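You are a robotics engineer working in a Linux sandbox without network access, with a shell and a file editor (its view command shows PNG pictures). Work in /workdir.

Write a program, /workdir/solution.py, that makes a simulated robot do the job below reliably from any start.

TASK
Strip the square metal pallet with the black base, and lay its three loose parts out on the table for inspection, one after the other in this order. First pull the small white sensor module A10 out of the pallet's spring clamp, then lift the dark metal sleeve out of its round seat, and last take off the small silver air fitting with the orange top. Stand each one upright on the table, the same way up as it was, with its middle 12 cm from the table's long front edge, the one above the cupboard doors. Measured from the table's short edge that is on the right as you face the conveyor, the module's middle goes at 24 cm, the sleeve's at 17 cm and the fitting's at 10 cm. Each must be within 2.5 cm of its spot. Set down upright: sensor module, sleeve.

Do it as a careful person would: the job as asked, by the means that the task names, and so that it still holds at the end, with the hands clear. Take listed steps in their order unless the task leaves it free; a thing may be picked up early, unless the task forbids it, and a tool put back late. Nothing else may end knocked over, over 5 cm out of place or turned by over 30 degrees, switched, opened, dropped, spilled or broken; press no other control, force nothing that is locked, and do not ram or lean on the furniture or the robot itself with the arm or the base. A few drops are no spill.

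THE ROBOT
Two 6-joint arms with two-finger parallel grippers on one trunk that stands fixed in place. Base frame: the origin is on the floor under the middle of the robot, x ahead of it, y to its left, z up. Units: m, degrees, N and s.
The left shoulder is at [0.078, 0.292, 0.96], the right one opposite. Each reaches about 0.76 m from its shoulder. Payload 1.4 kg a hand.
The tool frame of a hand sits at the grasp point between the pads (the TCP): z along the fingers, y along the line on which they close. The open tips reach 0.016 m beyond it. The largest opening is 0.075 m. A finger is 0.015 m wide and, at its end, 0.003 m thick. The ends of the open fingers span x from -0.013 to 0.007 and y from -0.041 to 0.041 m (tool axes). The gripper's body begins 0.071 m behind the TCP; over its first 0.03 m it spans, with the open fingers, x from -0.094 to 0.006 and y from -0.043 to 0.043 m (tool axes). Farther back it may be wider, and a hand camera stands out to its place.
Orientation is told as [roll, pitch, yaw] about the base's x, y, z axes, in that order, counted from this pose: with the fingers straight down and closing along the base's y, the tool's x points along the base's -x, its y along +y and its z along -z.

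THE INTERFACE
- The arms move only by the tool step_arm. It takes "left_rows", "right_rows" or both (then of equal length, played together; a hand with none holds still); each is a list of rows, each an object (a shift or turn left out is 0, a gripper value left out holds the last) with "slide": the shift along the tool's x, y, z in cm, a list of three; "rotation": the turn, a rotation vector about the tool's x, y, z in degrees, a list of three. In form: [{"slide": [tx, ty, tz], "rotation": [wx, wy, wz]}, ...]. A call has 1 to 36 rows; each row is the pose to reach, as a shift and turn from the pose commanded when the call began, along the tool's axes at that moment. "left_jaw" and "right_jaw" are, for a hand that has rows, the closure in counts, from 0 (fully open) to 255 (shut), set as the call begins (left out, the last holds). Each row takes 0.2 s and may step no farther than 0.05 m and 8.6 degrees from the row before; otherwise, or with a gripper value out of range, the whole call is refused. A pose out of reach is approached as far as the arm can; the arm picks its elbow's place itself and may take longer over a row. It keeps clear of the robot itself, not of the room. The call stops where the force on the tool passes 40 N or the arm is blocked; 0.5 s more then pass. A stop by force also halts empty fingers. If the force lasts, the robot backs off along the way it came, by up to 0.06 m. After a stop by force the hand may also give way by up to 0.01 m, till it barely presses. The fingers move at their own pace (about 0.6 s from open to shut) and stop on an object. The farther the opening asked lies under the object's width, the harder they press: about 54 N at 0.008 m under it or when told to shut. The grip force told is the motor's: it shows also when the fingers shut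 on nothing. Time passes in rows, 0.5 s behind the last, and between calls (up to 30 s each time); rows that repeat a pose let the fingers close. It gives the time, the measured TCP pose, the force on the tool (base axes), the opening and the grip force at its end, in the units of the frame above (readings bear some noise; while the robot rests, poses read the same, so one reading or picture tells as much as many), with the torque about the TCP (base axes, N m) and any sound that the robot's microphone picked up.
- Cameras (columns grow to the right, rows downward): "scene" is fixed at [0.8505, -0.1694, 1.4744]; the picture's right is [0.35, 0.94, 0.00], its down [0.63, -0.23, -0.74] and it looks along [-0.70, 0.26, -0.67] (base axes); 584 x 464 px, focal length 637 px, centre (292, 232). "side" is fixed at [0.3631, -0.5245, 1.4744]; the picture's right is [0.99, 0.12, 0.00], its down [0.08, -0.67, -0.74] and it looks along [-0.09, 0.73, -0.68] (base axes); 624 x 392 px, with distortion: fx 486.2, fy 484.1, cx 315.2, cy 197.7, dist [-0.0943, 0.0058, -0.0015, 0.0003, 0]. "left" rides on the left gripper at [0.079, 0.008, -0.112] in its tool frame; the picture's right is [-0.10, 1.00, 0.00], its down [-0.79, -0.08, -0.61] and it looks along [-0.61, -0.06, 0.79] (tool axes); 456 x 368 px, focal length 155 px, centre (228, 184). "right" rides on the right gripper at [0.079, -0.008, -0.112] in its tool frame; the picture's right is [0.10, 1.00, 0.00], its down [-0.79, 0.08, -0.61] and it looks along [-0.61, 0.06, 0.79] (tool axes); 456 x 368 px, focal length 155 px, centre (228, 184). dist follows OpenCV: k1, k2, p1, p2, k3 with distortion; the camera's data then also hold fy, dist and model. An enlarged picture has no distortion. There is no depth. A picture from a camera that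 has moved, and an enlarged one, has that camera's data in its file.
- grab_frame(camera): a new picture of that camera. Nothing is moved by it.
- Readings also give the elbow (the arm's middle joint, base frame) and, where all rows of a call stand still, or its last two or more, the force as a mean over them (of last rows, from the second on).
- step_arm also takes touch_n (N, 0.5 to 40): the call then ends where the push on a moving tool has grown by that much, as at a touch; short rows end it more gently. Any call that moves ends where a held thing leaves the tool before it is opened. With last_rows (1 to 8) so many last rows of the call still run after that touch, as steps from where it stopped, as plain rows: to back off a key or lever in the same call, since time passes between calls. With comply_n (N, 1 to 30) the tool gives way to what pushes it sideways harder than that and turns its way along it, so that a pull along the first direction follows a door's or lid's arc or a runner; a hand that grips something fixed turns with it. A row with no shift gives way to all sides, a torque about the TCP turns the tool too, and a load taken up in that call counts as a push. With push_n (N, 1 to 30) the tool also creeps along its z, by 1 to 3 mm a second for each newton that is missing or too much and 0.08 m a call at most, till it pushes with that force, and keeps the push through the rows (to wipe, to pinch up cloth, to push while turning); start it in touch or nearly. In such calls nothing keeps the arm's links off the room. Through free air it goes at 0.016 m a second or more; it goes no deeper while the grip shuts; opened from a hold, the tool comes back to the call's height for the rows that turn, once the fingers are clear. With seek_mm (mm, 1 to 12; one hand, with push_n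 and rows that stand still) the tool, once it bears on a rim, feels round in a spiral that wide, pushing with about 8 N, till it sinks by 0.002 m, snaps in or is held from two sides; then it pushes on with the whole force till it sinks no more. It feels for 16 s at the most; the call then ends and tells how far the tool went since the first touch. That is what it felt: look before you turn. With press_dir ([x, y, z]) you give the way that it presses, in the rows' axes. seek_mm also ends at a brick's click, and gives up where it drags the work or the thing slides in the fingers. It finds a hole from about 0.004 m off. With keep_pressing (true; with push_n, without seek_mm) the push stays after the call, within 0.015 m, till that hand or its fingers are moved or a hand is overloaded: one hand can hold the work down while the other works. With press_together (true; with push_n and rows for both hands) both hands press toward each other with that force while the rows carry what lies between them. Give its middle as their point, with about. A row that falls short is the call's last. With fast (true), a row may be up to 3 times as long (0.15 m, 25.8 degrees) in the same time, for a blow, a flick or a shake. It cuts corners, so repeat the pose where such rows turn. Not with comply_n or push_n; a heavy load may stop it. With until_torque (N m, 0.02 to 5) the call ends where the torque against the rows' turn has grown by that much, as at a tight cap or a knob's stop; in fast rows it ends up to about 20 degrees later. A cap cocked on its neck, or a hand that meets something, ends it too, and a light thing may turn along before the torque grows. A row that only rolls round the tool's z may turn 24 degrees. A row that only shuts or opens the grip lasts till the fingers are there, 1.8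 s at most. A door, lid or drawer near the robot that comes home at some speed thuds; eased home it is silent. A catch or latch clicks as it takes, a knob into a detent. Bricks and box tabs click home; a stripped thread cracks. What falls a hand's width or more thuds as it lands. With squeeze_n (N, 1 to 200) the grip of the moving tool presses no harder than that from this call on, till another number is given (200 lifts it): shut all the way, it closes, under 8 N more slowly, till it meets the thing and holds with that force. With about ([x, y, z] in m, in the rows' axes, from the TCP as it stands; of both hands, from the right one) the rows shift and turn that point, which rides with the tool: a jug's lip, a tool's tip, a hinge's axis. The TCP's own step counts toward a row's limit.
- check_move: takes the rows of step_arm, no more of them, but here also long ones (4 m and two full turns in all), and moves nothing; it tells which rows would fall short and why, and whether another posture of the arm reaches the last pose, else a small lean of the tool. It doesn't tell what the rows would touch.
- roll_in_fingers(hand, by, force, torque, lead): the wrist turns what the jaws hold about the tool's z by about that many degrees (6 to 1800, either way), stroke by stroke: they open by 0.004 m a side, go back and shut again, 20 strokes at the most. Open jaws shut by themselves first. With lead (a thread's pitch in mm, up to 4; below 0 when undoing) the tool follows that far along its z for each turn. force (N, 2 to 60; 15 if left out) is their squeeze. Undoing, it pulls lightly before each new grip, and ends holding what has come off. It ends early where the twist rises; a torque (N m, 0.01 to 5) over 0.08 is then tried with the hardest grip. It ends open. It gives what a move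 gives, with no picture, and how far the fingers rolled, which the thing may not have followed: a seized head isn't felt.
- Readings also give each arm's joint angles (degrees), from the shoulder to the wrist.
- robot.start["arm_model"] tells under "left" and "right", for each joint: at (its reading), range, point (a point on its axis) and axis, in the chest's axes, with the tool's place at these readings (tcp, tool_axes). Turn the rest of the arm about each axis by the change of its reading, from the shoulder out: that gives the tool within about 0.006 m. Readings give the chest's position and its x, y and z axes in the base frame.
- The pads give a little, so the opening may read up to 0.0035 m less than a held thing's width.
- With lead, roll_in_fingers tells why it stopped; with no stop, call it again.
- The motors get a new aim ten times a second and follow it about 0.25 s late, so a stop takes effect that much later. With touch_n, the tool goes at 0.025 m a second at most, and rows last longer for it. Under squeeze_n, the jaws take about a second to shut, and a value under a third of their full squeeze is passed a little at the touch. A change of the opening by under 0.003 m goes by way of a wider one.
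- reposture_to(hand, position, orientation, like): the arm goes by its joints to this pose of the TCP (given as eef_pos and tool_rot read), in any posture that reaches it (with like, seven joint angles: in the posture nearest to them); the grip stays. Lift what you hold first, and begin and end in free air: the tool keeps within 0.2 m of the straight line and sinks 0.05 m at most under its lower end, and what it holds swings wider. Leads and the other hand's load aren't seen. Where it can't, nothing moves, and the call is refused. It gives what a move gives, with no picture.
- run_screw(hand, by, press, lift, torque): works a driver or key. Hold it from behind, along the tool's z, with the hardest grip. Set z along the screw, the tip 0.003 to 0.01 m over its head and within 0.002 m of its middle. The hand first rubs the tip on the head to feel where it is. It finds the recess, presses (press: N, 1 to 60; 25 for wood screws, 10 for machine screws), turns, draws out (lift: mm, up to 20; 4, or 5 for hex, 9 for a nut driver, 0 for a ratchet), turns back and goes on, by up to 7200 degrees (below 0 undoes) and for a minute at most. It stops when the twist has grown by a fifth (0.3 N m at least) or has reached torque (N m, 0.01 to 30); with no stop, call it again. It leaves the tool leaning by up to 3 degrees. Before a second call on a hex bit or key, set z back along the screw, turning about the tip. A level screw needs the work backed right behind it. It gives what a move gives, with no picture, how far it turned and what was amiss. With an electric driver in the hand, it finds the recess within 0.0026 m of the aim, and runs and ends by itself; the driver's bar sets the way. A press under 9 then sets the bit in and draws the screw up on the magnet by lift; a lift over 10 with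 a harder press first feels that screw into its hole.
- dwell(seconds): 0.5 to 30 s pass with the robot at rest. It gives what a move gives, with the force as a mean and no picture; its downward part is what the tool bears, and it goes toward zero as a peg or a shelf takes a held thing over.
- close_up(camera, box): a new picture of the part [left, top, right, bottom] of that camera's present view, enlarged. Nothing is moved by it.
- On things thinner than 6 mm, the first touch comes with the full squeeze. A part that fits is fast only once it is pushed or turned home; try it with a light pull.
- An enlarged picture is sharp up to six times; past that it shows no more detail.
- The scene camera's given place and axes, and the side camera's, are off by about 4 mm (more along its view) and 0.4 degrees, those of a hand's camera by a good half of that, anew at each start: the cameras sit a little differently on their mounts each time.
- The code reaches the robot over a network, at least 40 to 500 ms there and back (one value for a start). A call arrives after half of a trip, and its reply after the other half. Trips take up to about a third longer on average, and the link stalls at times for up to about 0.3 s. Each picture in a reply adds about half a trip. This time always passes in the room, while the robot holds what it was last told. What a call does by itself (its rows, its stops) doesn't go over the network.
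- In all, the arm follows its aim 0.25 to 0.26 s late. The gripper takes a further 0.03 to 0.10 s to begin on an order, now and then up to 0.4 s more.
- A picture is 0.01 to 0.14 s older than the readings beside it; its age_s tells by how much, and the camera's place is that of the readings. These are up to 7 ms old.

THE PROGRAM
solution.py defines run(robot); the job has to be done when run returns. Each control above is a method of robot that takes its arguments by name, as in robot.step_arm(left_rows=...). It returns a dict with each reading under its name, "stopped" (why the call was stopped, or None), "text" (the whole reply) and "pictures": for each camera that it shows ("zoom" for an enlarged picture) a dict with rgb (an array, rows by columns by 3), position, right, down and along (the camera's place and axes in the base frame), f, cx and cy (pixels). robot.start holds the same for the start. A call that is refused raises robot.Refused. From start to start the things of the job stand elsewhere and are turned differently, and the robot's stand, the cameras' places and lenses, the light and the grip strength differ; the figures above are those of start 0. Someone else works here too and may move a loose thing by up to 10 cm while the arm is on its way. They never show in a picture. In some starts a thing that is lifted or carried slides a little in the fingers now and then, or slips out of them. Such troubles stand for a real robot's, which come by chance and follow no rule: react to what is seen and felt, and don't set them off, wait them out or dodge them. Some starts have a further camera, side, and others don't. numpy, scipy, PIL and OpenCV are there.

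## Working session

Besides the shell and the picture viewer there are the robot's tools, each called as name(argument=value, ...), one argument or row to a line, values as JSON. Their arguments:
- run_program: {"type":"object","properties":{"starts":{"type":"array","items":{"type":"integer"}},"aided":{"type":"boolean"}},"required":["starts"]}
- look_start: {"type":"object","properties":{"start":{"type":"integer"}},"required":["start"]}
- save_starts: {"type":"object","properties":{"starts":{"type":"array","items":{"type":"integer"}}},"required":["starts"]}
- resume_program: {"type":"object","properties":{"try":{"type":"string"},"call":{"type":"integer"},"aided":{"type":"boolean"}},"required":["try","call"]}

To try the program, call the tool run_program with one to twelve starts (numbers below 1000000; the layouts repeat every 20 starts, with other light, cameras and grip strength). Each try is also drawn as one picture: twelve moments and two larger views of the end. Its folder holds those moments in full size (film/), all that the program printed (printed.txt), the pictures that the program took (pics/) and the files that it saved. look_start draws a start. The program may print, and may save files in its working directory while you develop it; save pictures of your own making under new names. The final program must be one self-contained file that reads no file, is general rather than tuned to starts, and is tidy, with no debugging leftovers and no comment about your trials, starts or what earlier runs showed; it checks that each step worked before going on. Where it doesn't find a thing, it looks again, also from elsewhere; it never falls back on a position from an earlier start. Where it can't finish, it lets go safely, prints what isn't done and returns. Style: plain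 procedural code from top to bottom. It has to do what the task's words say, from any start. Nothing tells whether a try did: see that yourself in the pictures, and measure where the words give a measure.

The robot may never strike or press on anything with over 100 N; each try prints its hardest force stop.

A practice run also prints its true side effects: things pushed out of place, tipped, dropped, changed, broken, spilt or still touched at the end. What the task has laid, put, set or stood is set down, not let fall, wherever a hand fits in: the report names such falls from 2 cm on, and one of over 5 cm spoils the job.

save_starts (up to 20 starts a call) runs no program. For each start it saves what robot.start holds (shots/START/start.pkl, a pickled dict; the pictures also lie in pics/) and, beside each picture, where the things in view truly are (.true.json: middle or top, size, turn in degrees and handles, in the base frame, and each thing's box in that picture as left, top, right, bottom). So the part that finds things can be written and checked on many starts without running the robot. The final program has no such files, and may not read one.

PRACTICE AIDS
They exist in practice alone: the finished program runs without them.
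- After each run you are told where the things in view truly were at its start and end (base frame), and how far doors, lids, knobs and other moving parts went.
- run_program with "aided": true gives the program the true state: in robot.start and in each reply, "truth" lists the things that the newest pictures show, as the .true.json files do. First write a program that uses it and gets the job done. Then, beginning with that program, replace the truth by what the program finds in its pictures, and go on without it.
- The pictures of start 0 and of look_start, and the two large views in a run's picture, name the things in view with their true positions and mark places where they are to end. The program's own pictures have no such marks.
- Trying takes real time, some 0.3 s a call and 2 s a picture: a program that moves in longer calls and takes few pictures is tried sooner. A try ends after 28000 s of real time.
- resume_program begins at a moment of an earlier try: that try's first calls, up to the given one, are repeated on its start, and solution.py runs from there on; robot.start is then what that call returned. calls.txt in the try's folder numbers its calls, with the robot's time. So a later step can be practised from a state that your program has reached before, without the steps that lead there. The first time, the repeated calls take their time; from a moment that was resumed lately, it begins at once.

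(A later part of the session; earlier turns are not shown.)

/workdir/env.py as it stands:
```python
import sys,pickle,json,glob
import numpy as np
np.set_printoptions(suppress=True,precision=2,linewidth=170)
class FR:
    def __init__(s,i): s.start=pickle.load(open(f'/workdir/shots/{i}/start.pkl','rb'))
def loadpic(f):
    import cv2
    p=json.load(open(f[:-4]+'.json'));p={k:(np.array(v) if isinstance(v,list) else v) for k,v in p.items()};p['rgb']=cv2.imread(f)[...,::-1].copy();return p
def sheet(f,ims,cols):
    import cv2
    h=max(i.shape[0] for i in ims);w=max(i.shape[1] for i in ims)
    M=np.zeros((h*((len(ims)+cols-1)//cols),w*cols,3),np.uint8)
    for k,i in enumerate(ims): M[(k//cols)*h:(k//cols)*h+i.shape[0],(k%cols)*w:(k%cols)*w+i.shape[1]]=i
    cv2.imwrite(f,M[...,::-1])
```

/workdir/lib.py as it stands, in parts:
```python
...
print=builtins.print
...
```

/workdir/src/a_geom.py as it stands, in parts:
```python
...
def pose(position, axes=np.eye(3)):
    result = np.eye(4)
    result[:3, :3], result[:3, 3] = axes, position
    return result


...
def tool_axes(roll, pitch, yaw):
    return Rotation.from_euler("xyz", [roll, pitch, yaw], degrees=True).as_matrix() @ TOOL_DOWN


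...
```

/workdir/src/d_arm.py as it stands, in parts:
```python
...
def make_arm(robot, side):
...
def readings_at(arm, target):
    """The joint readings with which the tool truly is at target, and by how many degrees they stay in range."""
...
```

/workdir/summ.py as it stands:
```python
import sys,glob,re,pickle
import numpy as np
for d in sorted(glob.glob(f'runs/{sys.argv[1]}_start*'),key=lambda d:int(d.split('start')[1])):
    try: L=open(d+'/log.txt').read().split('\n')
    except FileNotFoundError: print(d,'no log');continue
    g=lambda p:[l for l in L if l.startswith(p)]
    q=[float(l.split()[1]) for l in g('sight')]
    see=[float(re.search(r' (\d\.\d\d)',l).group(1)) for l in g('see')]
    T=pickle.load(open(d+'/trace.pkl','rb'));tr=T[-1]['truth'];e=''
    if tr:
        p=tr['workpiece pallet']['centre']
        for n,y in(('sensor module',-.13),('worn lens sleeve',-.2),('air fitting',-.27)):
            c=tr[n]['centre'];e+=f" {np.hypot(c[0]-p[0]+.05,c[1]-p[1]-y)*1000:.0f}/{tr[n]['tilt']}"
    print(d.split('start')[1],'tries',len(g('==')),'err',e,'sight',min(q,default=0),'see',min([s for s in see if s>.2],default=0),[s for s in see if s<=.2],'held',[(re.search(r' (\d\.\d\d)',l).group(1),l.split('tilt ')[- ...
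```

run_program(
  starts=[24,25,27,28,29,30,31,32,33,34,35,36],
  aided=true,
)

```text
start 24: the program ran to its end; ended at 154 s after 121 calls; force stops 0; side effects: none; picture: runs/009_start24/film.png
truly, at the start (base frame, m): sensor module middle [0.43, 0.096, 0.872], turned -90.0 degrees; machine table front strip top [0.418, 0.85, 0.8], turned -90.0 degrees; worn lens sleeve middle [0.481, 0.112, 0.858], turned -90.0 degrees; air fitting middle [0.51, 0.15, 0.857], turned -90.0 degrees; nest jaw middle [0.44, 0.065, 0.852], slid to 0.0004 (shut 0.0, open 0.006); workpiece pallet middle [0.46, 0.1, 0.835], turned -90.0 degrees; start button middle [0.592, -0.125, 0.853], slid to -0.0 (shut 0.0, open 0.003); timer dial middle [0.594, -0.03, 0.859], turned to -60.0 degrees (shut -60.0, open 60.0); test button middle [0.592, 0.495, 0.843], slid to -0.0 (shut 0.0, open 0.003); return button middle [0.594, 0.398, 0.855], slid to -0.0 (shut 0.0, open 0.003); store button middle [0.592, 0.528, 0.843], slid to -0.0 (shut 0.0, open 0.003); feed button middle [0.594, 0.345, 0.855], slid to -0.0 (shut 0.0, open 0.003); trim dial middle [0.6, 0.582, 0.849], turned to 0.0 degrees (shut -90.0, open 90.0); curing box middle [0.665, -0.075, 0.828], turned -90.0 degrees; curing box lid middle [0.699, -0.075, 0.884], turned to -0.0 degrees (shut 0.0, open 105.0); nest switch middle [0.645, 0.4, 0.861], turned to 0.0 degrees (shut 0.0, open 90.0)
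truly, at the end (base frame, m): sensor module middle [0.411, -0.029, 0.814], turned -110.0 degrees; machine table front strip top [0.418, 0.85, 0.8], turned -90.0 degrees; worn lens sleeve middle [0.409, -0.102, 0.811], turned -107.0 degrees; air fitting middle [0.409, -0.171, 0.81], turned -95.0 degrees; nest jaw middle [0.44, 0.065, 0.852], slid to -0.0 (shut 0.0, open 0.006); workpiece pallet middle [0.46, 0.1, 0.835], turned -90.0 degrees; timer dial middle [0.594, -0.03, 0.859], turned to -60.0 degrees (shut -60.0, open 60.0); start button middle [0.592, -0.125, 0.853], slid to -0.0 (shut 0.0, open 0.003); curing box middle [0.665, -0.075, 0.828], turned -90.0 degrees; red reject box middle [0.634, 0.075, 0.817], turned -93.0 degrees; curing box lid middle [0.699, -0.075, 0.884], turned to -0.0 degrees (shut 0.0, open 105.0); green pass box middle [0.63, 0.175, 0.817], turned -88.0 degrees; curing box cord middle [0.721, -0.202, 0.823]
truly, parts that move: nest jaw slides from 0 (shut) to 6 (open) mm: 0.4 at the start, -0 to 0.6 on the way, -0 at the end; start button slides from 0 (shut) to 3 (open) mm: -0 at the start, -0 to -0 on the way, -0 at the end; timer dial turns from -60 (shut) to 60 (open) degrees: -60 at the start, -60 to -60 on the way, -60 at the end; test button slides from 0 (shut) to 3 (open) mm: -0 at the start, -0 to -0 on the way, -0 at the end; return button slides from 0 (shut) to 3 (open) mm: -0 at the start, -0 to -0 on the way, -0 at the end; store button slides from 0 (shut) to 3 (open) mm: -0 at the start, -0 to -0 on the way, -0 at the end; feed button slides from 0 (shut) to 3 (open) mm: -0 at the start, -0 to -0 on the way, -0 at the end; trim dial turns from -90 (shut) to 90 (open) degrees: 0 at the start, 0 to 0 on the way, 0 at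 the end
All three parts stand on their spots.

start 25: the program ran to its end; ended at 198 s after 108 calls; force stops 0; side effects: none; picture: runs/009_start25/film.png
truly, at the start (base frame, m): sensor module middle [0.38, 0.096, 0.872], turned -90.0 degrees; machine table front strip top [0.368, 0.85, 0.8], turned -90.0 degrees; worn lens sleeve middle [0.431, 0.112, 0.858], turned -90.0 degrees; air fitting middle [0.46, 0.15, 0.857], turned -90.0 degrees; nest jaw middle [0.39, 0.065, 0.852], slid to 0.0004 (shut 0.0, open 0.006); start button middle [0.542, -0.125, 0.853], slid to -0.0 (shut 0.0, open 0.003); timer dial middle [0.544, -0.03, 0.859], turned to -60.0 degrees (shut -60.0, open 60.0); workpiece pallet middle [0.41, 0.1, 0.835], turned -90.0 degrees; test button middle [0.542, 0.495, 0.843], slid to -0.0 (shut 0.0, open 0.003); store button middle [0.542, 0.528, 0.843], slid to -0.0 (shut 0.0, open 0.003); return button middle [0.544, 0.398, 0.855], slid to -0.0 (shut 0.0, open 0.003); curing box middle [0.615, -0.075, 0.828], turned -90.0 degrees; feed button middle [0.544, 0.345, 0.855], slid to -0.0 (shut 0.0, open 0.003); trim dial middle [0.55, 0.582, 0.849], turned to 0.0 degrees (shut -90.0, open 90.0); curing box lid middle [0.649, -0.075, 0.884], turned to -0.0 degrees (shut 0.0, open 105.0); nest switch middle [0.595, 0.4, 0.861], turned to 0.0 degrees (shut 0.0, open 90.0)
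truly, at the end (base frame, m): sensor module middle [0.361, -0.031, 0.814], turned -115.0 degrees; machine table front strip top [0.368, 0.85, 0.8], turned -90.0 degrees; worn lens sleeve middle [0.359, -0.104, 0.811], turned -106.0 degrees; air fitting middle [0.361, -0.174, 0.81], turned -106.0 degrees; nest jaw middle [0.39, 0.065, 0.852], slid to -0.0 (shut 0.0, open 0.006); workpiece pallet middle [0.41, 0.1, 0.835], turned -90.0 degrees; timer dial middle [0.544, -0.03, 0.859], turned to -60.0 degrees (shut -60.0, open 60.0); start button middle [0.542, -0.125, 0.853], slid to -0.0 (shut 0.0, open 0.003); curing box middle [0.615, -0.075, 0.828], turned -90.0 degrees; red reject box middle [0.584, 0.075, 0.817], turned -93.0 degrees; curing box lid middle [0.649, -0.075, 0.884], turned to -0.0 degrees (shut 0.0, open 105.0); green pass box middle [0.58, 0.175, 0.817], turned -88.0 degrees; curing box cord middle [0.671, -0.202, 0.823]
truly, parts that move: nest jaw slides from 0 (shut) to 6 (open) mm: 0.4 at the start, -0 to 0.6 on the way, -0 at the end; start button slides from 0 (shut) to 3 (open) mm: -0 at the start, -0 to -0 on the way, -0 at the end; timer dial turns from -60 (shut) to 60 (open) degrees: -60 at the start, -60 to -60 on the way, -60 at the end; test button slides from 0 (shut) to 3 (open) mm: -0 at the start, -0 to -0 on the way, -0 at the end; store button slides from 0 (shut) to 3 (open) mm: -0 at the start, -0 to -0 on the way, -0 at the end; return button slides from 0 (shut) to 3 (open) mm: -0 at the start, -0 to -0 on the way, -0 at the end; feed button slides from 0 (shut) to 3 (open) mm: -0 at the start, -0 to -0 on the way, -0 at the end; trim dial turns from -90 (shut) to 90 (open) degrees: 0 at the start, 0 to 0 on the way, 0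 at the end
All three parts stand on their spots.

start 27: the program ran to its end; ended at 181 s after 127 calls; force stops 0; side effects: none; picture: runs/009_start27/film.png
truly, at the start (base frame, m): sensor module middle [0.43, 0.096, 0.872], turned -90.0 degrees; machine table front strip top [0.418, 0.85, 0.8], turned -90.0 degrees; worn lens sleeve middle [0.481, 0.112, 0.858], turned -90.0 degrees; air fitting middle [0.51, 0.15, 0.857], turned -90.0 degrees; nest jaw middle [0.44, 0.065, 0.852], slid to 0.0004 (shut 0.0, open 0.006); workpiece pallet middle [0.46, 0.1, 0.835], turned -90.0 degrees; start button middle [0.592, -0.125, 0.853], slid to -0.0 (shut 0.0, open 0.003); timer dial middle [0.594, -0.03, 0.859], turned to -60.0 degrees (shut -60.0, open 60.0); test button middle [0.592, 0.495, 0.843], slid to -0.0 (shut 0.0, open 0.003); return button middle [0.594, 0.398, 0.855], slid to -0.0 (shut 0.0, open 0.003); store button middle [0.592, 0.528, 0.843], slid to -0.0 (shut 0.0, open 0.003); feed button middle [0.594, 0.345, 0.855], slid to -0.0 (shut 0.0, open 0.003); trim dial middle [0.6, 0.582, 0.849], turned to 0.0 degrees (shut -90.0, open 90.0); curing box middle [0.665, -0.075, 0.828], turned -90.0 degrees; curing box lid middle [0.699, -0.075, 0.884], turned to -0.0 degrees (shut 0.0, open 105.0); emergency stop button middle [0.61, 0.278, 0.881], slid to 0.0 (shut 0.0, open 0.007)
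truly, at the end (base frame, m): sensor module middle [0.411, -0.028, 0.814], turned -110.0 degrees; machine table front strip top [0.418, 0.85, 0.8], turned -90.0 degrees; worn lens sleeve middle [0.407, -0.096, 0.811], turned -106.0 degrees; air fitting middle [0.408, -0.17, 0.81], turned -102.0 degrees; nest jaw middle [0.44, 0.065, 0.852], slid to -0.0 (shut 0.0, open 0.006); workpiece pallet middle [0.46, 0.1, 0.835], turned -90.0 degrees; timer dial middle [0.594, -0.03, 0.859], turned to -60.0 degrees (shut -60.0, open 60.0); start button middle [0.592, -0.125, 0.853], slid to -0.0 (shut 0.0, open 0.003); curing box middle [0.665, -0.075, 0.828], turned -90.0 degrees; red reject box middle [0.634, 0.075, 0.817], turned -93.0 degrees; curing box lid middle [0.699, -0.075, 0.884], turned to -0.0 degrees (shut 0.0, open 105.0); green pass box middle [0.63, 0.175, 0.817], turned -88.0 degrees; curing box cord middle [0.721, -0.202, 0.823]
truly, parts that move: nest jaw slides from 0 (shut) to 6 (open) mm: 0.4 at the start, -0 to 0.6 on the way, -0 at the end; start button slides from 0 (shut) to 3 (open) mm: -0 at the start, -0 to -0 on the way, -0 at the end; timer dial turns from -60 (shut) to 60 (open) degrees: -60 at the start, -60 to -60 on the way, -60 at the end; test button slides from 0 (shut) to 3 (open) mm: -0 at the start, -0 to -0 on the way, -0 at the end; return button slides from 0 (shut) to 3 (open) mm: -0 at the start, -0 to -0 on the way, -0 at the end; store button slides from 0 (shut) to 3 (open) mm: -0 at the start, -0 to -0 on the way, -0 at the end; feed button slides from 0 (shut) to 3 (open) mm: -0 at the start, -0 to -0 on the way, -0 at the end; trim dial turns from -90 (shut) to 90 (open) degrees: 0 at the start, 0 to 0 on the way, 0 at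 the end
All three parts stand on their spots.

start 28: the program ran to its end; ended at 201 s after 113 calls; force stops 0; side effects: none; picture: runs/009_start28/film.png
truly, at the start (base frame, m): sensor module middle [0.38, 0.096, 0.872], turned -90.0 degrees; machine table front strip top [0.368, 0.85, 0.8], turned -90.0 degrees; worn lens sleeve middle [0.431, 0.112, 0.858], turned -90.0 degrees; air fitting middle [0.46, 0.15, 0.857], turned -90.0 degrees; nest jaw middle [0.39, 0.065, 0.852], slid to 0.0004 (shut 0.0, open 0.006); start button middle [0.542, -0.125, 0.853], slid to -0.0 (shut 0.0, open 0.003); timer dial middle [0.544, -0.03, 0.859], turned to -60.0 degrees (shut -60.0, open 60.0); workpiece pallet middle [0.41, 0.1, 0.835], turned -90.0 degrees; test button middle [0.542, 0.495, 0.843], slid to -0.0 (shut 0.0, open 0.003); store button middle [0.542, 0.528, 0.843], slid to -0.0 (shut 0.0, open 0.003); return button middle [0.544, 0.398, 0.855], slid to -0.0 (shut 0.0, open 0.003); feed button middle [0.544, 0.345, 0.855], slid to -0.0 (shut 0.0, open 0.003); trim dial middle [0.55, 0.582, 0.849], turned to 0.0 degrees (shut -90.0, open 90.0); curing box middle [0.615, -0.075, 0.828], turned -90.0 degrees; curing box lid middle [0.649, -0.075, 0.884], turned to -0.0 degrees (shut 0.0, open 105.0); nest switch middle [0.595, 0.4, 0.861], turned to 0.0 degrees (shut 0.0, open 90.0)
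truly, at the end (base frame, m): sensor module middle [0.362, -0.031, 0.814], turned -115.0 degrees; machine table front strip top [0.368, 0.85, 0.8], turned -90.0 degrees; worn lens sleeve middle [0.361, -0.104, 0.811], turned -106.0 degrees; air fitting middle [0.363, -0.173, 0.81], turned -107.0 degrees; nest jaw middle [0.39, 0.065, 0.852], slid to -0.0 (shut 0.0, open 0.006); workpiece pallet middle [0.41, 0.1, 0.835], turned -90.0 degrees; timer dial middle [0.544, -0.03, 0.859], turned to -60.0 degrees (shut -60.0, open 60.0); start button middle [0.542, -0.125, 0.853], slid to -0.0 (shut 0.0, open 0.003); curing box middle [0.615, -0.075, 0.828], turned -90.0 degrees; red reject box middle [0.584, 0.075, 0.817], turned -93.0 degrees; curing box lid middle [0.649, -0.075, 0.884], turned to -0.0 degrees (shut 0.0, open 105.0); green pass box middle [0.58, 0.175, 0.817], turned -88.0 degrees; curing box cord middle [0.671, -0.202, 0.823]
truly, parts that move: nest jaw slides from 0 (shut) to 6 (open) mm: 0.4 at the start, -0 to 0.6 on the way, -0 at the end; start button slides from 0 (shut) to 3 (open) mm: -0 at the start, -0 to -0 on the way, -0 at the end; timer dial turns from -60 (shut) to 60 (open) degrees: -60 at the start, -60 to -60 on the way, -60 at the end; test button slides from 0 (shut) to 3 (open) mm: -0 at the start, -0 to -0 on the way, -0 at the end; store button slides from 0 (shut) to 3 (open) mm: -0 at the start, -0 to -0 on the way, -0 at the end; return button slides from 0 (shut) to 3 (open) mm: -0 at the start, -0 to -0 on the way, -0 at the end; feed button slides from 0 (shut) to 3 (open) mm: -0 at the start, -0 to -0 on the way, -0 at the end; trim dial turns from -90 (shut) to 90 (open) degrees: 0 at the start, 0 to 0 on the way, 0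 at the end
All three parts stand on their spots.

start 29: the program ran to its end; ended at 167 s after 106 calls; force stops 0; side effects: none; picture: runs/009_start29/film.png
truly, at the start (base frame, m): sensor module middle [0.43, 0.146, 0.872], turned -90.0 degrees; machine table front strip top [0.418, 0.9, 0.8], turned -90.0 degrees; worn lens sleeve middle [0.481, 0.162, 0.858], turned -90.0 degrees; air fitting middle [0.51, 0.2, 0.857], turned -90.0 degrees; nest jaw middle [0.44, 0.115, 0.852], slid to 0.0004 (shut 0.0, open 0.006); start button middle [0.592, -0.075, 0.853], slid to -0.0 (shut 0.0, open 0.003); timer dial middle [0.594, 0.02, 0.859], turned to -60.0 degrees (shut -60.0, open 60.0); workpiece pallet middle [0.46, 0.15, 0.835], turned -90.0 degrees; return button middle [0.594, 0.448, 0.855], slid to -0.0 (shut 0.0, open 0.003); test button middle [0.592, 0.545, 0.843], slid to -0.0 (shut 0.0, open 0.003); store button middle [0.592, 0.578, 0.843], slid to -0.0 (shut 0.0, open 0.003); feed button middle [0.594, 0.395, 0.855], slid to -0.0 (shut 0.0, open 0.003); curing box middle [0.665, -0.025, 0.828], turned -90.0 degrees; curing box lid middle [0.699, -0.025, 0.884], turned to -0.0 degrees (shut 0.0, open 105.0); trim dial middle [0.6, 0.632, 0.849], turned to 0.0 degrees (shut -90.0, open 90.0); emergency stop button middle [0.61, 0.328, 0.881], slid to 0.0 (shut 0.0, open 0.007)
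truly, at the end (base frame, m): sensor module middle [0.409, 0.016, 0.814], turned -110.0 degrees; machine table front strip top [0.418, 0.9, 0.8], turned -90.0 degrees; worn lens sleeve middle [0.411, -0.054, 0.811], turned -105.0 degrees; air fitting middle [0.412, -0.125, 0.81], turned -100.0 degrees; nest jaw middle [0.44, 0.115, 0.852], slid to -0.0 (shut 0.0, open 0.006); workpiece pallet middle [0.46, 0.15, 0.835], turned -90.0 degrees; timer dial middle [0.594, 0.02, 0.859], turned to -60.0 degrees (shut -60.0, open 60.0); start button middle [0.592, -0.075, 0.853], slid to -0.0 (shut 0.0, open 0.003); curing box middle [0.665, -0.025, 0.828], turned -90.0 degrees; red reject box middle [0.634, 0.125, 0.817], turned -93.0 degrees; curing box lid middle [0.699, -0.025, 0.884], turned to -0.0 degrees (shut 0.0, open 105.0); green pass box middle [0.63, 0.225, 0.817], turned -88.0 degrees; curing box cord middle [0.721, -0.152, 0.823]
truly, parts that move: nest jaw slides from 0 (shut) to 6 (open) mm: 0.4 at the start, -0 to 0.6 on the way, -0 at the end; start button slides from 0 (shut) to 3 (open) mm: -0 at the start, -0 to -0 on the way, -0 at the end; timer dial turns from -60 (shut) to 60 (open) degrees: -60 at the start, -60 to -60 on the way, -60 at the end; return button slides from 0 (shut) to 3 (open) mm: -0 at the start, -0 to -0 on the way, -0 at the end; test button slides from 0 (shut) to 3 (open) mm: -0 at the start, -0 to -0 on the way, -0 at the end; store button slides from 0 (shut) to 3 (open) mm: -0 at the start, -0 to -0 on the way, -0 at the end; feed button slides from 0 (shut) to 3 (open) mm: -0 at the start, -0 to -0 on the way, -0 at the end; curing box lid turns from 0 (shut) to 105 (open) degrees: -0 at the start, -0 to -0 on the way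, -0 at the end
All three parts stand on their spots.

start 30: the program ran to its end; ended at 44 s after 26 calls; force stops 0; side effects: module is still touched; picture: runs/009_start30/film.png
truly, at the start (base frame, m): sensor module middle [0.43, 0.096, 0.872], turned -90.0 degrees; machine table front strip top [0.418, 0.85, 0.8], turned -90.0 degrees; worn lens sleeve middle [0.481, 0.112, 0.858], turned -90.0 degrees; air fitting middle [0.51, 0.15, 0.857], turned -90.0 degrees; nest jaw middle [0.44, 0.065, 0.852], slid to 0.0004 (shut 0.0, open 0.006); start button middle [0.592, -0.125, 0.853], slid to -0.0 (shut 0.0, open 0.003); workpiece pallet middle [0.46, 0.1, 0.835], turned -90.0 degrees; timer dial middle [0.594, -0.03, 0.859], turned to -60.0 degrees (shut -60.0, open 60.0); return button middle [0.594, 0.398, 0.855], slid to -0.0 (shut 0.0, open 0.003); curing box middle [0.665, -0.075, 0.828], turned -90.0 degrees; nest switch middle [0.645, 0.4, 0.861], turned to 0.0 degrees (shut 0.0, open 90.0); emergency stop button middle [0.61, 0.278, 0.881], slid to 0.0 (shut 0.0, open 0.007); curing box lid middle [0.699, -0.075, 0.884], turned to -0.0 degrees (shut 0.0, open 105.0); red reject box middle [0.634, 0.075, 0.817], turned -93.0 degrees
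truly, at the end (base frame, m): sensor module middle [0.429, 0.096, 0.916], turned -90.0 degrees; machine table front strip top [0.418, 0.85, 0.8], turned -90.0 degrees; worn lens sleeve middle [0.481, 0.112, 0.858], turned -90.0 degrees; air fitting middle [0.51, 0.15, 0.857], turned -90.0 degrees; nest jaw middle [0.44, 0.065, 0.852], slid to -0.0 (shut 0.0, open 0.006); workpiece pallet middle [0.46, 0.1, 0.835], turned -90.0 degrees; timer dial middle [0.594, -0.03, 0.859], turned to -60.0 degrees (shut -60.0, open 60.0); red reject box middle [0.634, 0.075, 0.817], turned -93.0 degrees; green pass box middle [0.63, 0.175, 0.817], turned -88.0 degrees; emergency stop button middle [0.61, 0.278, 0.881], slid to 0.0 (shut 0.0, open 0.007); start button middle [0.592, -0.125, 0.853], slid to -0.0 (shut 0.0, open 0.003); curing box middle [0.665, -0.075, 0.828], turned -90.0 degrees; curing box lid middle [0.699, -0.075, 0.884], turned to -0.0 degrees (shut 0.0, open 105.0); main switch middle [0.7, 0.278, 0.862], turned to 90.0 degrees (shut 0.0, open 90.0); nest switch middle [0.645, 0.4, 0.861], turned to 0.0 degrees (shut 0.0, open 90.0); curing box cord middle [0.721, -0.202, 0.823]
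truly, parts that move: nest jaw slides from 0 (shut) to 6 (open) mm: 0.4 at the start, -0 to 0.6 on the way, -0 at the end; start button slides from 0 (shut) to 3 (open) mm: -0 at the start, -0 to -0 on the way, -0 at the end; timer dial turns from -60 (shut) to 60 (open) degrees: -60 at the start, -60 to -60 on the way, -60 at the end; return button slides from 0 (shut) to 3 (open) mm: -0 at the start, -0 to -0 on the way, -0 at the end; nest switch turns from 0 (shut) to 90 (open) degrees: 0 at the start, 0 to 0 on the way, 0 at the end; emergency stop button slides from 0 (shut) to 7 (open) mm: 0 at the start, 0 to 0 on the way, 0 at the end; curing box lid turns from 0 (shut) to 105 (open) degrees: -0 at the start, -0 to -0 on the way, -0 at the end; feed button slides from 0 (shut) to 3 (open) mm: -0 at the start, -0 to -0 on the way, -0 at the end
Stopped: the hand cannot reach the sensor module's spot. Not done: sensor module, sleeve, air fitting

start 31: the program ran to its end; ended at 172 s after 101 calls; force stops 0; side effects: none; picture: runs/009_start31/film.png
truly, at the start (base frame, m): sensor module middle [0.38, 0.096, 0.872], turned -90.0 degrees; machine table front strip top [0.368, 0.85, 0.8], turned -90.0 degrees; worn lens sleeve middle [0.431, 0.112, 0.858], turned -90.0 degrees; air fitting middle [0.46, 0.15, 0.857], turned -90.0 degrees; nest jaw middle [0.39, 0.065, 0.852], slid to 0.0004 (shut 0.0, open 0.006); workpiece pallet middle [0.41, 0.1, 0.835], turned -90.0 degrees; start button middle [0.542, -0.125, 0.853], slid to -0.0 (shut 0.0, open 0.003); timer dial middle [0.544, -0.03, 0.859], turned to -60.0 degrees (shut -60.0, open 60.0); test button middle [0.542, 0.495, 0.843], slid to -0.0 (shut 0.0, open 0.003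); store button middle [0.542, 0.528, 0.843], slid to -0.0 (shut 0.0, open 0.003); return button middle [0.544, 0.398, 0.855], slid to -0.0 (shut 0.0, open 0.003); feed button middle [0.544, 0.345, 0.855], slid to -0.0 (shut 0.0, open 0.003); trim dial middle [0.55, 0.582, 0.849], turned to 0.0 degrees (shut -90.0, open 90.0); nest switch middle [0.595, 0.4, 0.861], turned to 0.0 degrees (shut 0.0, open 90.0); emergency stop button middle [0.56, 0.278, 0.881], slid to 0.0 (shut 0.0, open 0.007); curing box middle [0.615, -0.075, 0.828], turned -90.0 degrees
truly, at the end (base frame, m): sensor module middle [0.358, -0.03, 0.814], turned -115.0 degrees; machine table front strip top [0.368, 0.85, 0.8], turned -90.0 degrees; worn lens sleeve middle [0.354, -0.102, 0.811], turned -106.0 degrees; air fitting middle [0.354, -0.174, 0.81], turned -106.0 degrees; nest jaw middle [0.39, 0.065, 0.852], slid to -0.0 (shut 0.0, open 0.006); workpiece pallet middle [0.41, 0.1, 0.835], turned -90.0 degrees; timer dial middle [0.544, -0.03, 0.859], turned to -60.0 degrees (shut -60.0, open 60.0); start button middle [0.542, -0.125, 0.853], slid to -0.0 (shut 0.0, open 0.003); curing box middle [0.615, -0.075, 0.828], turned -90.0 degrees; red reject box middle [0.584, 0.075, 0.817], turned -93.0 degrees; curing box lid middle [0.649, -0.075, 0.884], turned to -0.0 degrees (shut 0.0, open 105.0); green pass box middle [0.58, 0.175, 0.817], turned -88.0 degrees; curing box cord middle [0.671, -0.202, 0.823]
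truly, parts that move: nest jaw slides from 0 (shut) to 6 (open) mm: 0.4 at the start, -0 to 0.6 on the way, -0 at the end; start button slides from 0 (shut) to 3 (open) mm: -0 at the start, -0 to -0 on the way, -0 at the end; timer dial turns from -60 (shut) to 60 (open) degrees: -60 at the start, -60 to -60 on the way, -60 at the end; test button slides from 0 (shut) to 3 (open) mm: -0 at the start, -0 to -0 on the way, -0 at the end; store button slides from 0 (shut) to 3 (open) mm: -0 at the start, -0 to -0 on the way, -0 at the end; return button slides from 0 (shut) to 3 (open) mm: -0 at the start, -0 to -0 on the way, -0 at the end; feed button slides from 0 (shut) to 3 (open) mm: -0 at the start, -0 to -0 on the way, -0 at the end; trim dial turns from -90 (shut) to 90 (open) degrees: 0 at the start, 0 to 0 on the way, 0 at the end
All three parts stand on their spots.

start 32: the program ran to its end; ended at 186 s after 112 calls; force stops 0; side effects: none; picture: runs/009_start32/film.png
truly, at the start (base frame, m): sensor module middle [0.43, 0.096, 0.872], turned -90.0 degrees; machine table front strip top [0.418, 0.85, 0.8], turned -90.0 degrees; worn lens sleeve middle [0.481, 0.112, 0.858], turned -90.0 degrees; air fitting middle [0.51, 0.15, 0.857], turned -90.0 degrees; nest jaw middle [0.44, 0.065, 0.852], slid to 0.0004 (shut 0.0, open 0.006); start button middle [0.592, -0.125, 0.853], slid to -0.0 (shut 0.0, open 0.003); workpiece pallet middle [0.46, 0.1, 0.835], turned -90.0 degrees; timer dial middle [0.594, -0.03, 0.859], turned to -60.0 degrees (shut -60.0, open 60.0); return button middle [0.594, 0.398, 0.855], slid to -0.0 (shut 0.0, open 0.003); test button middle [0.592, 0.495, 0.843], slid to -0.0 (shut 0.0, open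 0.003); store button middle [0.592, 0.528, 0.843], slid to -0.0 (shut 0.0, open 0.003); feed button middle [0.594, 0.345, 0.855], slid to -0.0 (shut 0.0, open 0.003); trim dial middle [0.6, 0.582, 0.849], turned to 0.0 degrees (shut -90.0, open 90.0); emergency stop button middle [0.61, 0.278, 0.881], slid to 0.0 (shut 0.0, open 0.007); curing box middle [0.665, -0.075, 0.828], turned -90.0 degrees; nest switch middle [0.645, 0.4, 0.861], turned to 0.0 degrees (shut 0.0, open 90.0)
truly, at the end (base frame, m): sensor module middle [0.413, -0.032, 0.814], turned -75.0 degrees; machine table front strip top [0.418, 0.85, 0.8], turned -90.0 degrees; worn lens sleeve middle [0.407, -0.097, 0.811], turned -106.0 degrees; air fitting middle [0.407, -0.17, 0.81], turned -101.0 degrees; nest jaw middle [0.44, 0.065, 0.852], slid to -0.0 (shut 0.0, open 0.006); workpiece pallet middle [0.46, 0.1, 0.835], turned -90.0 degrees; timer dial middle [0.594, -0.03, 0.859], turned to -60.0 degrees (shut -60.0, open 60.0); start button middle [0.592, -0.125, 0.853], slid to -0.0 (shut 0.0, open 0.003); curing box middle [0.665, -0.075, 0.828], turned -90.0 degrees; red reject box middle [0.634, 0.075, 0.817], turned -93.0 degrees; curing box lid middle [0.699, -0.075, 0.884], turned to -0.0 degrees (shut 0.0, open 105.0); green pass box middle [0.63, 0.175, 0.817], turned -88.0 degrees; curing box cord middle [0.721, -0.202, 0.823]
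truly, parts that move: nest jaw slides from 0 (shut) to 6 (open) mm: 0.4 at the start, -0 to 0.6 on the way, -0 at the end; start button slides from 0 (shut) to 3 (open) mm: -0 at the start, -0 to -0 on the way, -0 at the end; timer dial turns from -60 (shut) to 60 (open) degrees: -60 at the start, -60 to -60 on the way, -60 at the end; return button slides from 0 (shut) to 3 (open) mm: -0 at the start, -0 to -0 on the way, -0 at the end; test button slides from 0 (shut) to 3 (open) mm: -0 at the start, -0 to -0 on the way, -0 at the end; store button slides from 0 (shut) to 3 (open) mm: -0 at the start, -0 to -0 on the way, -0 at the end; feed button slides from 0 (shut) to 3 (open) mm: -0 at the start, -0 to -0 on the way, -0 at the end; trim dial turns from -90 (shut) to 90 (open) degrees: 0 at the start, 0 to 0 on the way, 0 at the end
All three parts stand on their spots.

start 33: the program ran to its end; ended at 153 s after 108 calls; force stops 0; side effects: none; picture: runs/009_start33/film.png
truly, at the start (base frame, m): sensor module middle [0.38, 0.096, 0.872], turned -90.0 degrees; worn lens sleeve middle [0.431, 0.112, 0.858], turned -90.0 degrees; air fitting middle [0.46, 0.15, 0.857], turned -90.0 degrees; nest jaw middle [0.39, 0.065, 0.852], slid to 0.0004 (shut 0.0, open 0.006); workpiece pallet middle [0.41, 0.1, 0.835], turned -90.0 degrees; start button middle [0.542, -0.125, 0.853], slid to -0.0 (shut 0.0, open 0.003); timer dial middle [0.544, -0.03, 0.859], turned to -60.0 degrees (shut -60.0, open 60.0); emergency stop button middle [0.56, 0.278, 0.881], slid to 0.0 (shut 0.0, open 0.007); green pass box middle [0.58, 0.175, 0.817], turned -88.0 degrees; feed button middle [0.544, 0.345, 0.855], slid to -0.0 (shut 0.0, open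 0.003); curing box middle [0.615, -0.075, 0.828], turned -90.0 degrees; red reject box middle [0.584, 0.075, 0.817], turned -93.0 degrees; curing box lid middle [0.649, -0.075, 0.884], turned to -0.0 degrees (shut 0.0, open 105.0); return button middle [0.544, 0.398, 0.855], slid to -0.0 (shut 0.0, open 0.003); main switch middle [0.65, 0.278, 0.862], turned to 90.0 degrees (shut 0.0, open 90.0); curing box cord middle [0.671, -0.202, 0.823]
truly, at the end (base frame, m): sensor module middle [0.362, -0.029, 0.814], turned -115.0 degrees; worn lens sleeve middle [0.36, -0.099, 0.811], turned -100.0 degrees; air fitting middle [0.359, -0.17, 0.81], turned -107.0 degrees; nest jaw middle [0.39, 0.065, 0.852], slid to -0.0 (shut 0.0, open 0.006); workpiece pallet middle [0.41, 0.1, 0.835], turned -90.0 degrees; timer dial middle [0.544, -0.03, 0.859], turned to -60.0 degrees (shut -60.0, open 60.0); start button middle [0.542, -0.125, 0.853], slid to -0.0 (shut 0.0, open 0.003); curing box middle [0.615, -0.075, 0.828], turned -90.0 degrees; red reject box middle [0.584, 0.075, 0.817], turned -93.0 degrees; curing box lid middle [0.649, -0.075, 0.884], turned to -0.0 degrees (shut 0.0, open 105.0); green pass box middle [0.58, 0.175, 0.817], turned -88.0 degrees; curing box cord middle [0.671, -0.202, 0.823]
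truly, parts that move: nest jaw slides from 0 (shut) to 6 (open) mm: 0.4 at the start, -0 to 0.6 on the way, -0 at the end; start button slides from 0 (shut) to 3 (open) mm: -0 at the start, -0 to -0 on the way, -0 at the end; timer dial turns from -60 (shut) to 60 (open) degrees: -60 at the start, -60 to -60 on the way, -60 at the end; emergency stop button slides from 0 (shut) to 7 (open) mm: 0 at the start, 0 to 0 on the way, 0 at the end; feed button slides from 0 (shut) to 3 (open) mm: -0 at the start, -0 to -0 on the way, -0 at the end; curing box lid turns from 0 (shut) to 105 (open) degrees: -0 at the start, -0 to -0 on the way, -0 at the end; return button slides from 0 (shut) to 3 (open) mm: -0 at the start, -0 to -0 on the way, -0 at the end; main switch turns from 0 (shut) to 90 (open) degrees: 90 at the start, 90 to 90 on the way, 90 at the end
All three parts stand on their spots.

start 34: the program ran to its end; ended at 160 s after 117 calls; force stops 0; side effects: none; picture: runs/009_start34/film.png
truly, at the start (base frame, m): sensor module middle [0.43, 0.096, 0.872], turned -90.0 degrees; machine table front strip top [0.418, 0.85, 0.8], turned -90.0 degrees; worn lens sleeve middle [0.481, 0.112, 0.858], turned -90.0 degrees; air fitting middle [0.51, 0.15, 0.857], turned -90.0 degrees; nest jaw middle [0.44, 0.065, 0.852], slid to 0.0004 (shut 0.0, open 0.006); workpiece pallet middle [0.46, 0.1, 0.835], turned -90.0 degrees; start button middle [0.592, -0.125, 0.853], slid to -0.0 (shut 0.0, open 0.003); timer dial middle [0.594, -0.03, 0.859], turned to -60.0 degrees (shut -60.0, open 60.0); return button middle [0.594, 0.398, 0.855], slid to -0.0 (shut 0.0, open 0.003); curing box middle [0.665, -0.075, 0.828], turned -90.0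 degrees; trim dial middle [0.6, 0.582, 0.849], turned to 0.0 degrees (shut -90.0, open 90.0); curing box lid middle [0.699, -0.075, 0.884], turned to -0.0 degrees (shut 0.0, open 105.0); red reject box middle [0.634, 0.075, 0.817], turned -93.0 degrees; nest switch middle [0.645, 0.4, 0.861], turned to 0.0 degrees (shut 0.0, open 90.0); emergency stop button middle [0.61, 0.278, 0.881], slid to 0.0 (shut 0.0, open 0.007); curing box cord middle [0.721, -0.202, 0.823]
truly, at the end (base frame, m): sensor module middle [0.411, -0.032, 0.814], turned -110.0 degrees; machine table front strip top [0.418, 0.85, 0.8], turned -90.0 degrees; worn lens sleeve middle [0.412, -0.102, 0.811], turned -104.0 degrees; air fitting middle [0.412, -0.173, 0.81], turned -101.0 degrees; nest jaw middle [0.44, 0.065, 0.852], slid to -0.0 (shut 0.0, open 0.006); workpiece pallet middle [0.46, 0.1, 0.835], turned -90.0 degrees; timer dial middle [0.594, -0.03, 0.859], turned to -60.0 degrees (shut -60.0, open 60.0); start button middle [0.592, -0.125, 0.853], slid to -0.0 (shut 0.0, open 0.003); curing box middle [0.665, -0.075, 0.828], turned -90.0 degrees; red reject box middle [0.634, 0.075, 0.817], turned -93.0 degrees; curing box lid middle [0.699, -0.075, 0.884], turned to -0.0 degrees (shut 0.0, open 105.0); green pass box middle [0.63, 0.175, 0.817], turned -88.0 degrees; curing box cord middle [0.721, -0.202, 0.823]
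truly, parts that move: nest jaw slides from 0 (shut) to 6 (open) mm: 0.4 at the start, -0 to 0.6 on the way, -0 at the end; start button slides from 0 (shut) to 3 (open) mm: -0 at the start, -0 to -0 on the way, -0 at the end; timer dial turns from -60 (shut) to 60 (open) degrees: -60 at the start, -60 to -60 on the way, -60 at the end; return button slides from 0 (shut) to 3 (open) mm: -0 at the start, -0 to -0 on the way, -0 at the end; trim dial turns from -90 (shut) to 90 (open) degrees: 0 at the start, 0 to 0 on the way, 0 at the end; curing box lid turns from 0 (shut) to 105 (open) degrees: -0 at the start, -0 to -0 on the way, -0 at the end; nest switch turns from 0 (shut) to 90 (open) degrees: 0 at the start, 0 to 0 on the way, 0 at the end; emergency stop button slides from 0 (shut) to 7 (open) mm: 0 at the start, 0 to 0 on the way, 0 at the end
All three parts stand on their spots.

start 35: the program ran to its end; ended at 163 s after 108 calls; force stops 0; side effects: none; picture: runs/009_start35/film.png
truly, at the start (base frame, m): sensor module middle [0.38, 0.096, 0.872], turned -90.0 degrees; machine table front strip top [0.368, 0.85, 0.8], turned -90.0 degrees; worn lens sleeve middle [0.431, 0.112, 0.858], turned -90.0 degrees; air fitting middle [0.46, 0.15, 0.857], turned -90.0 degrees; nest jaw middle [0.39, 0.065, 0.852], slid to 0.0004 (shut 0.0, open 0.006); workpiece pallet middle [0.41, 0.1, 0.835], turned -90.0 degrees; start button middle [0.542, -0.125, 0.853], slid to -0.0 (shut 0.0, open 0.003); timer dial middle [0.544, -0.03, 0.859], turned to -60.0 degrees (shut -60.0, open 60.0); trim dial middle [0.55, 0.582, 0.849], turned to 0.0 degrees (shut -90.0, open 90.0); nest switch middle [0.595, 0.4, 0.861], turned to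 0.0 degrees (shut 0.0, open 90.0); emergency stop button middle [0.56, 0.278, 0.881], slid to 0.0 (shut 0.0, open 0.007); curing box middle [0.615, -0.075, 0.828], turned -90.0 degrees; curing box lid middle [0.649, -0.075, 0.884], turned to -0.0 degrees (shut 0.0, open 105.0); sensor module middle [0.57, 0.673, 0.819], turned -89.0 degrees; red reject box middle [0.584, 0.075, 0.817], turned -93.0 degrees; tester hood middle [0.668, 0.545, 0.868], turned to -0.0 degrees (shut 0.0, open 105.0)
truly, at the end (base frame, m): sensor module middle [0.361, -0.031, 0.814], turned -115.0 degrees; machine table front strip top [0.368, 0.85, 0.8], turned -90.0 degrees; worn lens sleeve middle [0.363, -0.104, 0.811], turned -105.0 degrees; air fitting middle [0.364, -0.174, 0.81], turned -107.0 degrees; nest jaw middle [0.39, 0.065, 0.852], slid to -0.0 (shut 0.0, open 0.006); workpiece pallet middle [0.41, 0.1, 0.835], turned -90.0 degrees; timer dial middle [0.544, -0.03, 0.859], turned to -60.0 degrees (shut -60.0, open 60.0); start button middle [0.542, -0.125, 0.853], slid to -0.0 (shut 0.0, open 0.003); curing box middle [0.615, -0.075, 0.828], turned -90.0 degrees; red reject box middle [0.584, 0.075, 0.817], turned -93.0 degrees; curing box lid middle [0.649, -0.075, 0.884], turned to -0.0 degrees (shut 0.0, open 105.0); green pass box middle [0.58, 0.175, 0.817], turned -88.0 degrees; curing box cord middle [0.671, -0.202, 0.823]
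truly, parts that move: nest jaw slides from 0 (shut) to 6 (open) mm: 0.4 at the start, -0 to 0.6 on the way, -0 at the end; start button slides from 0 (shut) to 3 (open) mm: -0 at the start, -0 to -0 on the way, -0 at the end; timer dial turns from -60 (shut) to 60 (open) degrees: -60 at the start, -60 to -60 on the way, -60 at the end; trim dial turns from -90 (shut) to 90 (open) degrees: 0 at the start, 0 to 0 on the way, 0 at the end; nest switch turns from 0 (shut) to 90 (open) degrees: 0 at the start, 0 to 0 on the way, 0 at the end; emergency stop button slides from 0 (shut) to 7 (open) mm: 0 at the start, 0 to 0 on the way, 0 at the end; curing box lid turns from 0 (shut) to 105 (open) degrees: -0 at the start, -0 to -0 on the way, -0 at the end; tester hood turns from 0 (shut) to 105 (open) degrees: -0 at the start, -0 to -0 on the way, -0 at the end
All three parts stand on their spots.

start 36: the program ran to its end; ended at 50 s after 28 calls; force stops 0; side effects: module is still touched; picture: runs/009_start36/film.png
truly, at the start (base frame, m): sensor module middle [0.43, 0.096, 0.872], turned -90.0 degrees; worn lens sleeve middle [0.481, 0.112, 0.858], turned -90.0 degrees; air fitting middle [0.51, 0.15, 0.857], turned -90.0 degrees; nest jaw middle [0.44, 0.065, 0.852], slid to 0.0004 (shut 0.0, open 0.006); workpiece pallet middle [0.46, 0.1, 0.835], turned -90.0 degrees; start button middle [0.592, -0.125, 0.853], slid to -0.0 (shut 0.0, open 0.003); timer dial middle [0.594, -0.03, 0.859], turned to -60.0 degrees (shut -60.0, open 60.0); emergency stop button middle [0.61, 0.278, 0.881], slid to 0.0 (shut 0.0, open 0.007); green pass box middle [0.63, 0.175, 0.817], turned -88.0 degrees; feed button middle [0.594, 0.345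, 0.855], slid to -0.0 (shut 0.0, open 0.003); red reject box middle [0.634, 0.075, 0.817], turned -93.0 degrees; curing box middle [0.665, -0.075, 0.828], turned -90.0 degrees; curing box lid middle [0.699, -0.075, 0.884], turned to -0.0 degrees (shut 0.0, open 105.0); return button middle [0.594, 0.398, 0.855], slid to -0.0 (shut 0.0, open 0.003); main switch middle [0.7, 0.278, 0.862], turned to 90.0 degrees (shut 0.0, open 90.0); curing box cord middle [0.721, -0.202, 0.823]
truly, at the end (base frame, m): sensor module middle [0.43, 0.097, 0.918], turned -90.0 degrees; worn lens sleeve middle [0.481, 0.112, 0.858], turned -90.0 degrees; air fitting middle [0.51, 0.15, 0.857], turned -90.0 degrees; nest jaw middle [0.44, 0.065, 0.852], slid to -0.0 (shut 0.0, open 0.006); workpiece pallet middle [0.46, 0.1, 0.835], turned -90.0 degrees; timer dial middle [0.594, -0.03, 0.859], turned to -60.0 degrees (shut -60.0, open 60.0); red reject box middle [0.634, 0.075, 0.817], turned -93.0 degrees; green pass box middle [0.63, 0.175, 0.817], turned -88.0 degrees; emergency stop button middle [0.61, 0.278, 0.881], slid to 0.0 (shut 0.0, open 0.007); start button middle [0.592, -0.125, 0.853], slid to -0.0 (shut 0.0, open 0.003); feed button middle [0.594, 0.345, 0.855], slid to -0.0 (shut 0.0, open 0.003); curing box middle [0.665, -0.075, 0.828], turned -90.0 degrees; curing box lid middle [0.699, -0.075, 0.884], turned to -0.0 degrees (shut 0.0, open 105.0); main switch middle [0.7, 0.278, 0.862], turned to 90.0 degrees (shut 0.0, open 90.0); return button middle [0.594, 0.398, 0.855], slid to -0.0 (shut 0.0, open 0.003); curing box cord middle [0.721, -0.202, 0.823]
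truly, parts that move: nest jaw slides from 0 (shut) to 6 (open) mm: 0.4 at the start, -0 to 0.6 on the way, -0 at the end; start button slides from 0 (shut) to 3 (open) mm: -0 at the start, -0 to -0 on the way, -0 at the end; timer dial turns from -60 (shut) to 60 (open) degrees: -60 at the start, -60 to -60 on the way, -60 at the end; emergency stop button slides from 0 (shut) to 7 (open) mm: 0 at the start, 0 to 0 on the way, 0 at the end; feed button slides from 0 (shut) to 3 (open) mm: -0 at the start, -0 to -0 on the way, -0 at the end; curing box lid turns from 0 (shut) to 105 (open) degrees: -0 at the start, -0 to -0 on the way, -0 at the end; return button slides from 0 (shut) to 3 (open) mm: -0 at the start, -0 to -0 on the way, -0 at the end; main switch turns from 0 (shut) to 90 (open) degrees: 90 at the start, 90 to 90 on the way, 90 at the end
Stopped: the hand cannot reach the sensor module's spot. Not done: sensor module, sleeve, air fitting
```

```bash
cd /workdir && python summ.py 009
```

```text
24 tries 3 err  1/0 2/0 1/0 sight 0.5 see 0.36 [0.06, 0.05] held [('0.38', '0/1'), ('0.50', '2/2'), ('0.44', '1/1')] touch [2.6, 4.1, 4.0]
25 tries 3 err  1/0 4/0 4/0 sight 0.47 see 0.33 [0.05] held [('0.34', '10/0'), ('0.48', '2/1'), ('0.41', '1/1')] touch [4.0, 3.7, 6.9]
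27 tries 3 err  2/0 5/0 2/0 sight 0.45 see 0.3 [0.06, 0.05] held [('0.35', '7/1'), ('0.50', '2/1'), ('0.41', '1/1')] touch [-0.7, -0.3, 2.7]
28 tries 3 err  2/0 4/0 4/0 sight 0.54 see 0.33 [0.05] held [('0.40', '1/0'), ('0.52', '1/0'), ('0.45', '1/1')] touch [1.8, 2.5, 3.3]
29 tries 3 err  4/0 4/0 5/0 sight 0.47 see 0.36 [0.06] held [('0.31', '9/1'), ('0.50', '1/0'), ('0.43', '1/1')] touch [6.0, 4.9, 6.1]
30 tries 1 err  127/0 224/0 335/0 sight 0.48 see 0.34 [] held [] touch []
31 tries 3 err  2/0 6/0 7/0 sight 0.53 see 0.31 [0.05] held [('0.38', '8/0'), ('0.51', '1/1'), ('0.44', '0/1')] touch [3.3, 5.6, 6.7]
32 tries 3 err  4/0 4/0 3/0 sight 0.48 see 0.36 [0.05] held [('0.37', '1/0'), ('0.50', '1/1'), ('0.43', '1/1')] touch [-3.2, -2.0, -1.5]
33 tries 3 err  2/0 1/0 1/0 sight 0.5 see 0.37 [0.05] held [('0.38', '2/0'), ('0.52', '1/1'), ('0.41', '1/0')] touch [-0.2, 1.1, 2.3]
34 tries 3 err  2/0 3/0 4/0 sight 0.54 see 0.4 [0.05] held [('0.41', '8/1'), ('0.52', '1/1'), ('0.47', '1/1')] touch [-0.1, 2.0, 3.0]
35 tries 3 err  1/0 5/0 6/0 sight 0.5 see 0.36 [0.05] held [('0.37', '3/2'), ('0.50', '2/1'), ('0.40', '1/1')] touch [3.6, 3.7, 6.4]
36 tries 1 err  129/0 224/0 335/0 sight 0.5 see 0.41 [] held [] touch []
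```

```bash
cd /workdir && tail -8 runs/009_start30/log.txt | cut -c1-140; cat > t13.py <<'EOF'
from lib import *
T=pickle.load(open('runs/009_start30/trace.pkl','rb'));arm=make_arm(FR(10),'left');arm.angles=T[-1]['q']
print(np.degrees(arm.angles),np.degrees(arm.limits).T)
for pitch in (0,-8,-14,-20,-30):
  for yaw in (15,-20,-40):
    print(pitch,yaw,[round(readings_at(arm,pose([.41,-.03,z],tool_axes(0,pitch,yaw)))[1],1) for z in (.823,.868,.91,.933)],np.degrees(readings_at(arm,pose([.41,-.03,.823],tool_axes(0,pitch,yaw)))[0]))
EOF
python t13.py
```

```text
  35.5 l [428.   92.6 897.5] [ 0.1 -7.8 -0.3] lag [-1.2 -1.2 -5.2] op 46.00  
see sensor module 0.44 err [-0.7  0.5  0.7] tilt 0/0
  37.4 l [429.   92.9 879.9] [ 0.1 -7.9 -0.2] lag [-1.4 -0.1 -6.6] op 46.00  
  38.4 l [427.9  92.9 874.3] [ 0.1 -8.  -0.5] lag [-0.4 -1.  -1.8] op 46.00  
  39.4 l [429.1  92.9 875.9] [-0.1 -8.2 -0.4] lag [ 0.7 -1.6 -1.5] op 46.00  
  41.4 l [429.9  93.2 875.8] [-0.  -8.1 -0.3] lag [-0.1 -1.9 -1.5] op 33.00  mod[430, 95, 872]t0y-90.0 
  43.0 l [431.4  93.  888.3] [-0.2 -8.4 -0.3] lag [ 0.9 -1.3  6.9] op 33.00  mod[431, 95, 885]t0y-90.0 
  44.4 l [429.4  93.2 919. ] [-0.  -8.1 -0.4] lag [ 2.  -1.6  9.2] op 33.00  mod[429, 96, 915]t0y-90.0 
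[28.14 35.99 68.56 67.78 94.14 25.61] [[-148.  -88.    2.  -88.    2. -118.]
 [ 173.  118.  175.   88.  178.  118.]]
0 15 [np.float64(16.2), np.float64(5.6), -90.0, -90.0] [39.04 62.35 45.83 71.83 90.   54.04]
0 -20 [np.float64(3.4), -90.0, -90.0, -90.0] [41.38 71.25 28.37 80.39 90.   21.38]
0 -40 [np.float64(-4.1), -90.0, -90.0, -90.0] [43.02 74.98 20.89 84.14 90.    3.01]
-8 15 [np.float64(25.9), np.float64(16.8), np.float64(5.8), np.float64(-3.7)] [41.27 55.46 57.96 62.12 96.65 56.  ]
-8 -20 [np.float64(27.8), np.float64(18.5), np.float64(6.8), -90.0] [42.36 56.76 55.61 60.23 93.04 22.17]
-8 -40 [np.float64(28.1), np.float64(18.8), np.float64(7.0), -90.0] [43.16 57.04 55.11 59.87 90.44  3.12]
-14 15 [np.float64(32.2), np.float64(23.4), np.float64(13.7), np.float64(7.2)] [ 43.04  51.49  65.15  55.85 101.85  57.26]
-14 -20 [np.float64(39.1), np.float64(30.4), np.float64(21.1), np.float64(15.0)] [43.17 50.03 68.12 48.95 95.47 22.55]
-14 -40 [np.float64(40.4), np.float64(31.8), np.float64(22.5), np.float64(16.5)] [43.28 49.76 68.68 47.58 90.79  3.18]
-20 15 [np.float64(38.0), np.float64(29.4), np.float64(20.3), np.float64(14.6)] [ 44.89  48.24  71.37  50.04 107.21  58.32]
-20 -20 [np.float64(49.5), np.float64(41.1), np.float64(32.3), np.float64(27.0)] [44.04 44.61 78.52 38.5  98.01 22.74]
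-20 -40 [np.float64(51.8), np.float64(43.3), np.float64(34.6), np.float64(29.4)] [43.4  43.95 79.85 36.24 91.17  3.19]
-30 15 [np.float64(47.0), np.float64(38.6), np.float64(30.0), np.float64(24.9)] [ 48.08  44.19  80.21  40.96 116.48  59.61]
-30 -20 [np.float64(66.3), np.float64(57.8), np.float64(49.3), np.float64(44.4)] [ 45.61  37.61  93.2   21.7  102.48  22.54]
-30 -40 [np.float64(70.0), np.float64(61.4), np.float64(52.9), np.float64(48.0)] [43.63 36.46 95.55 18.04 91.82  3.14]
```

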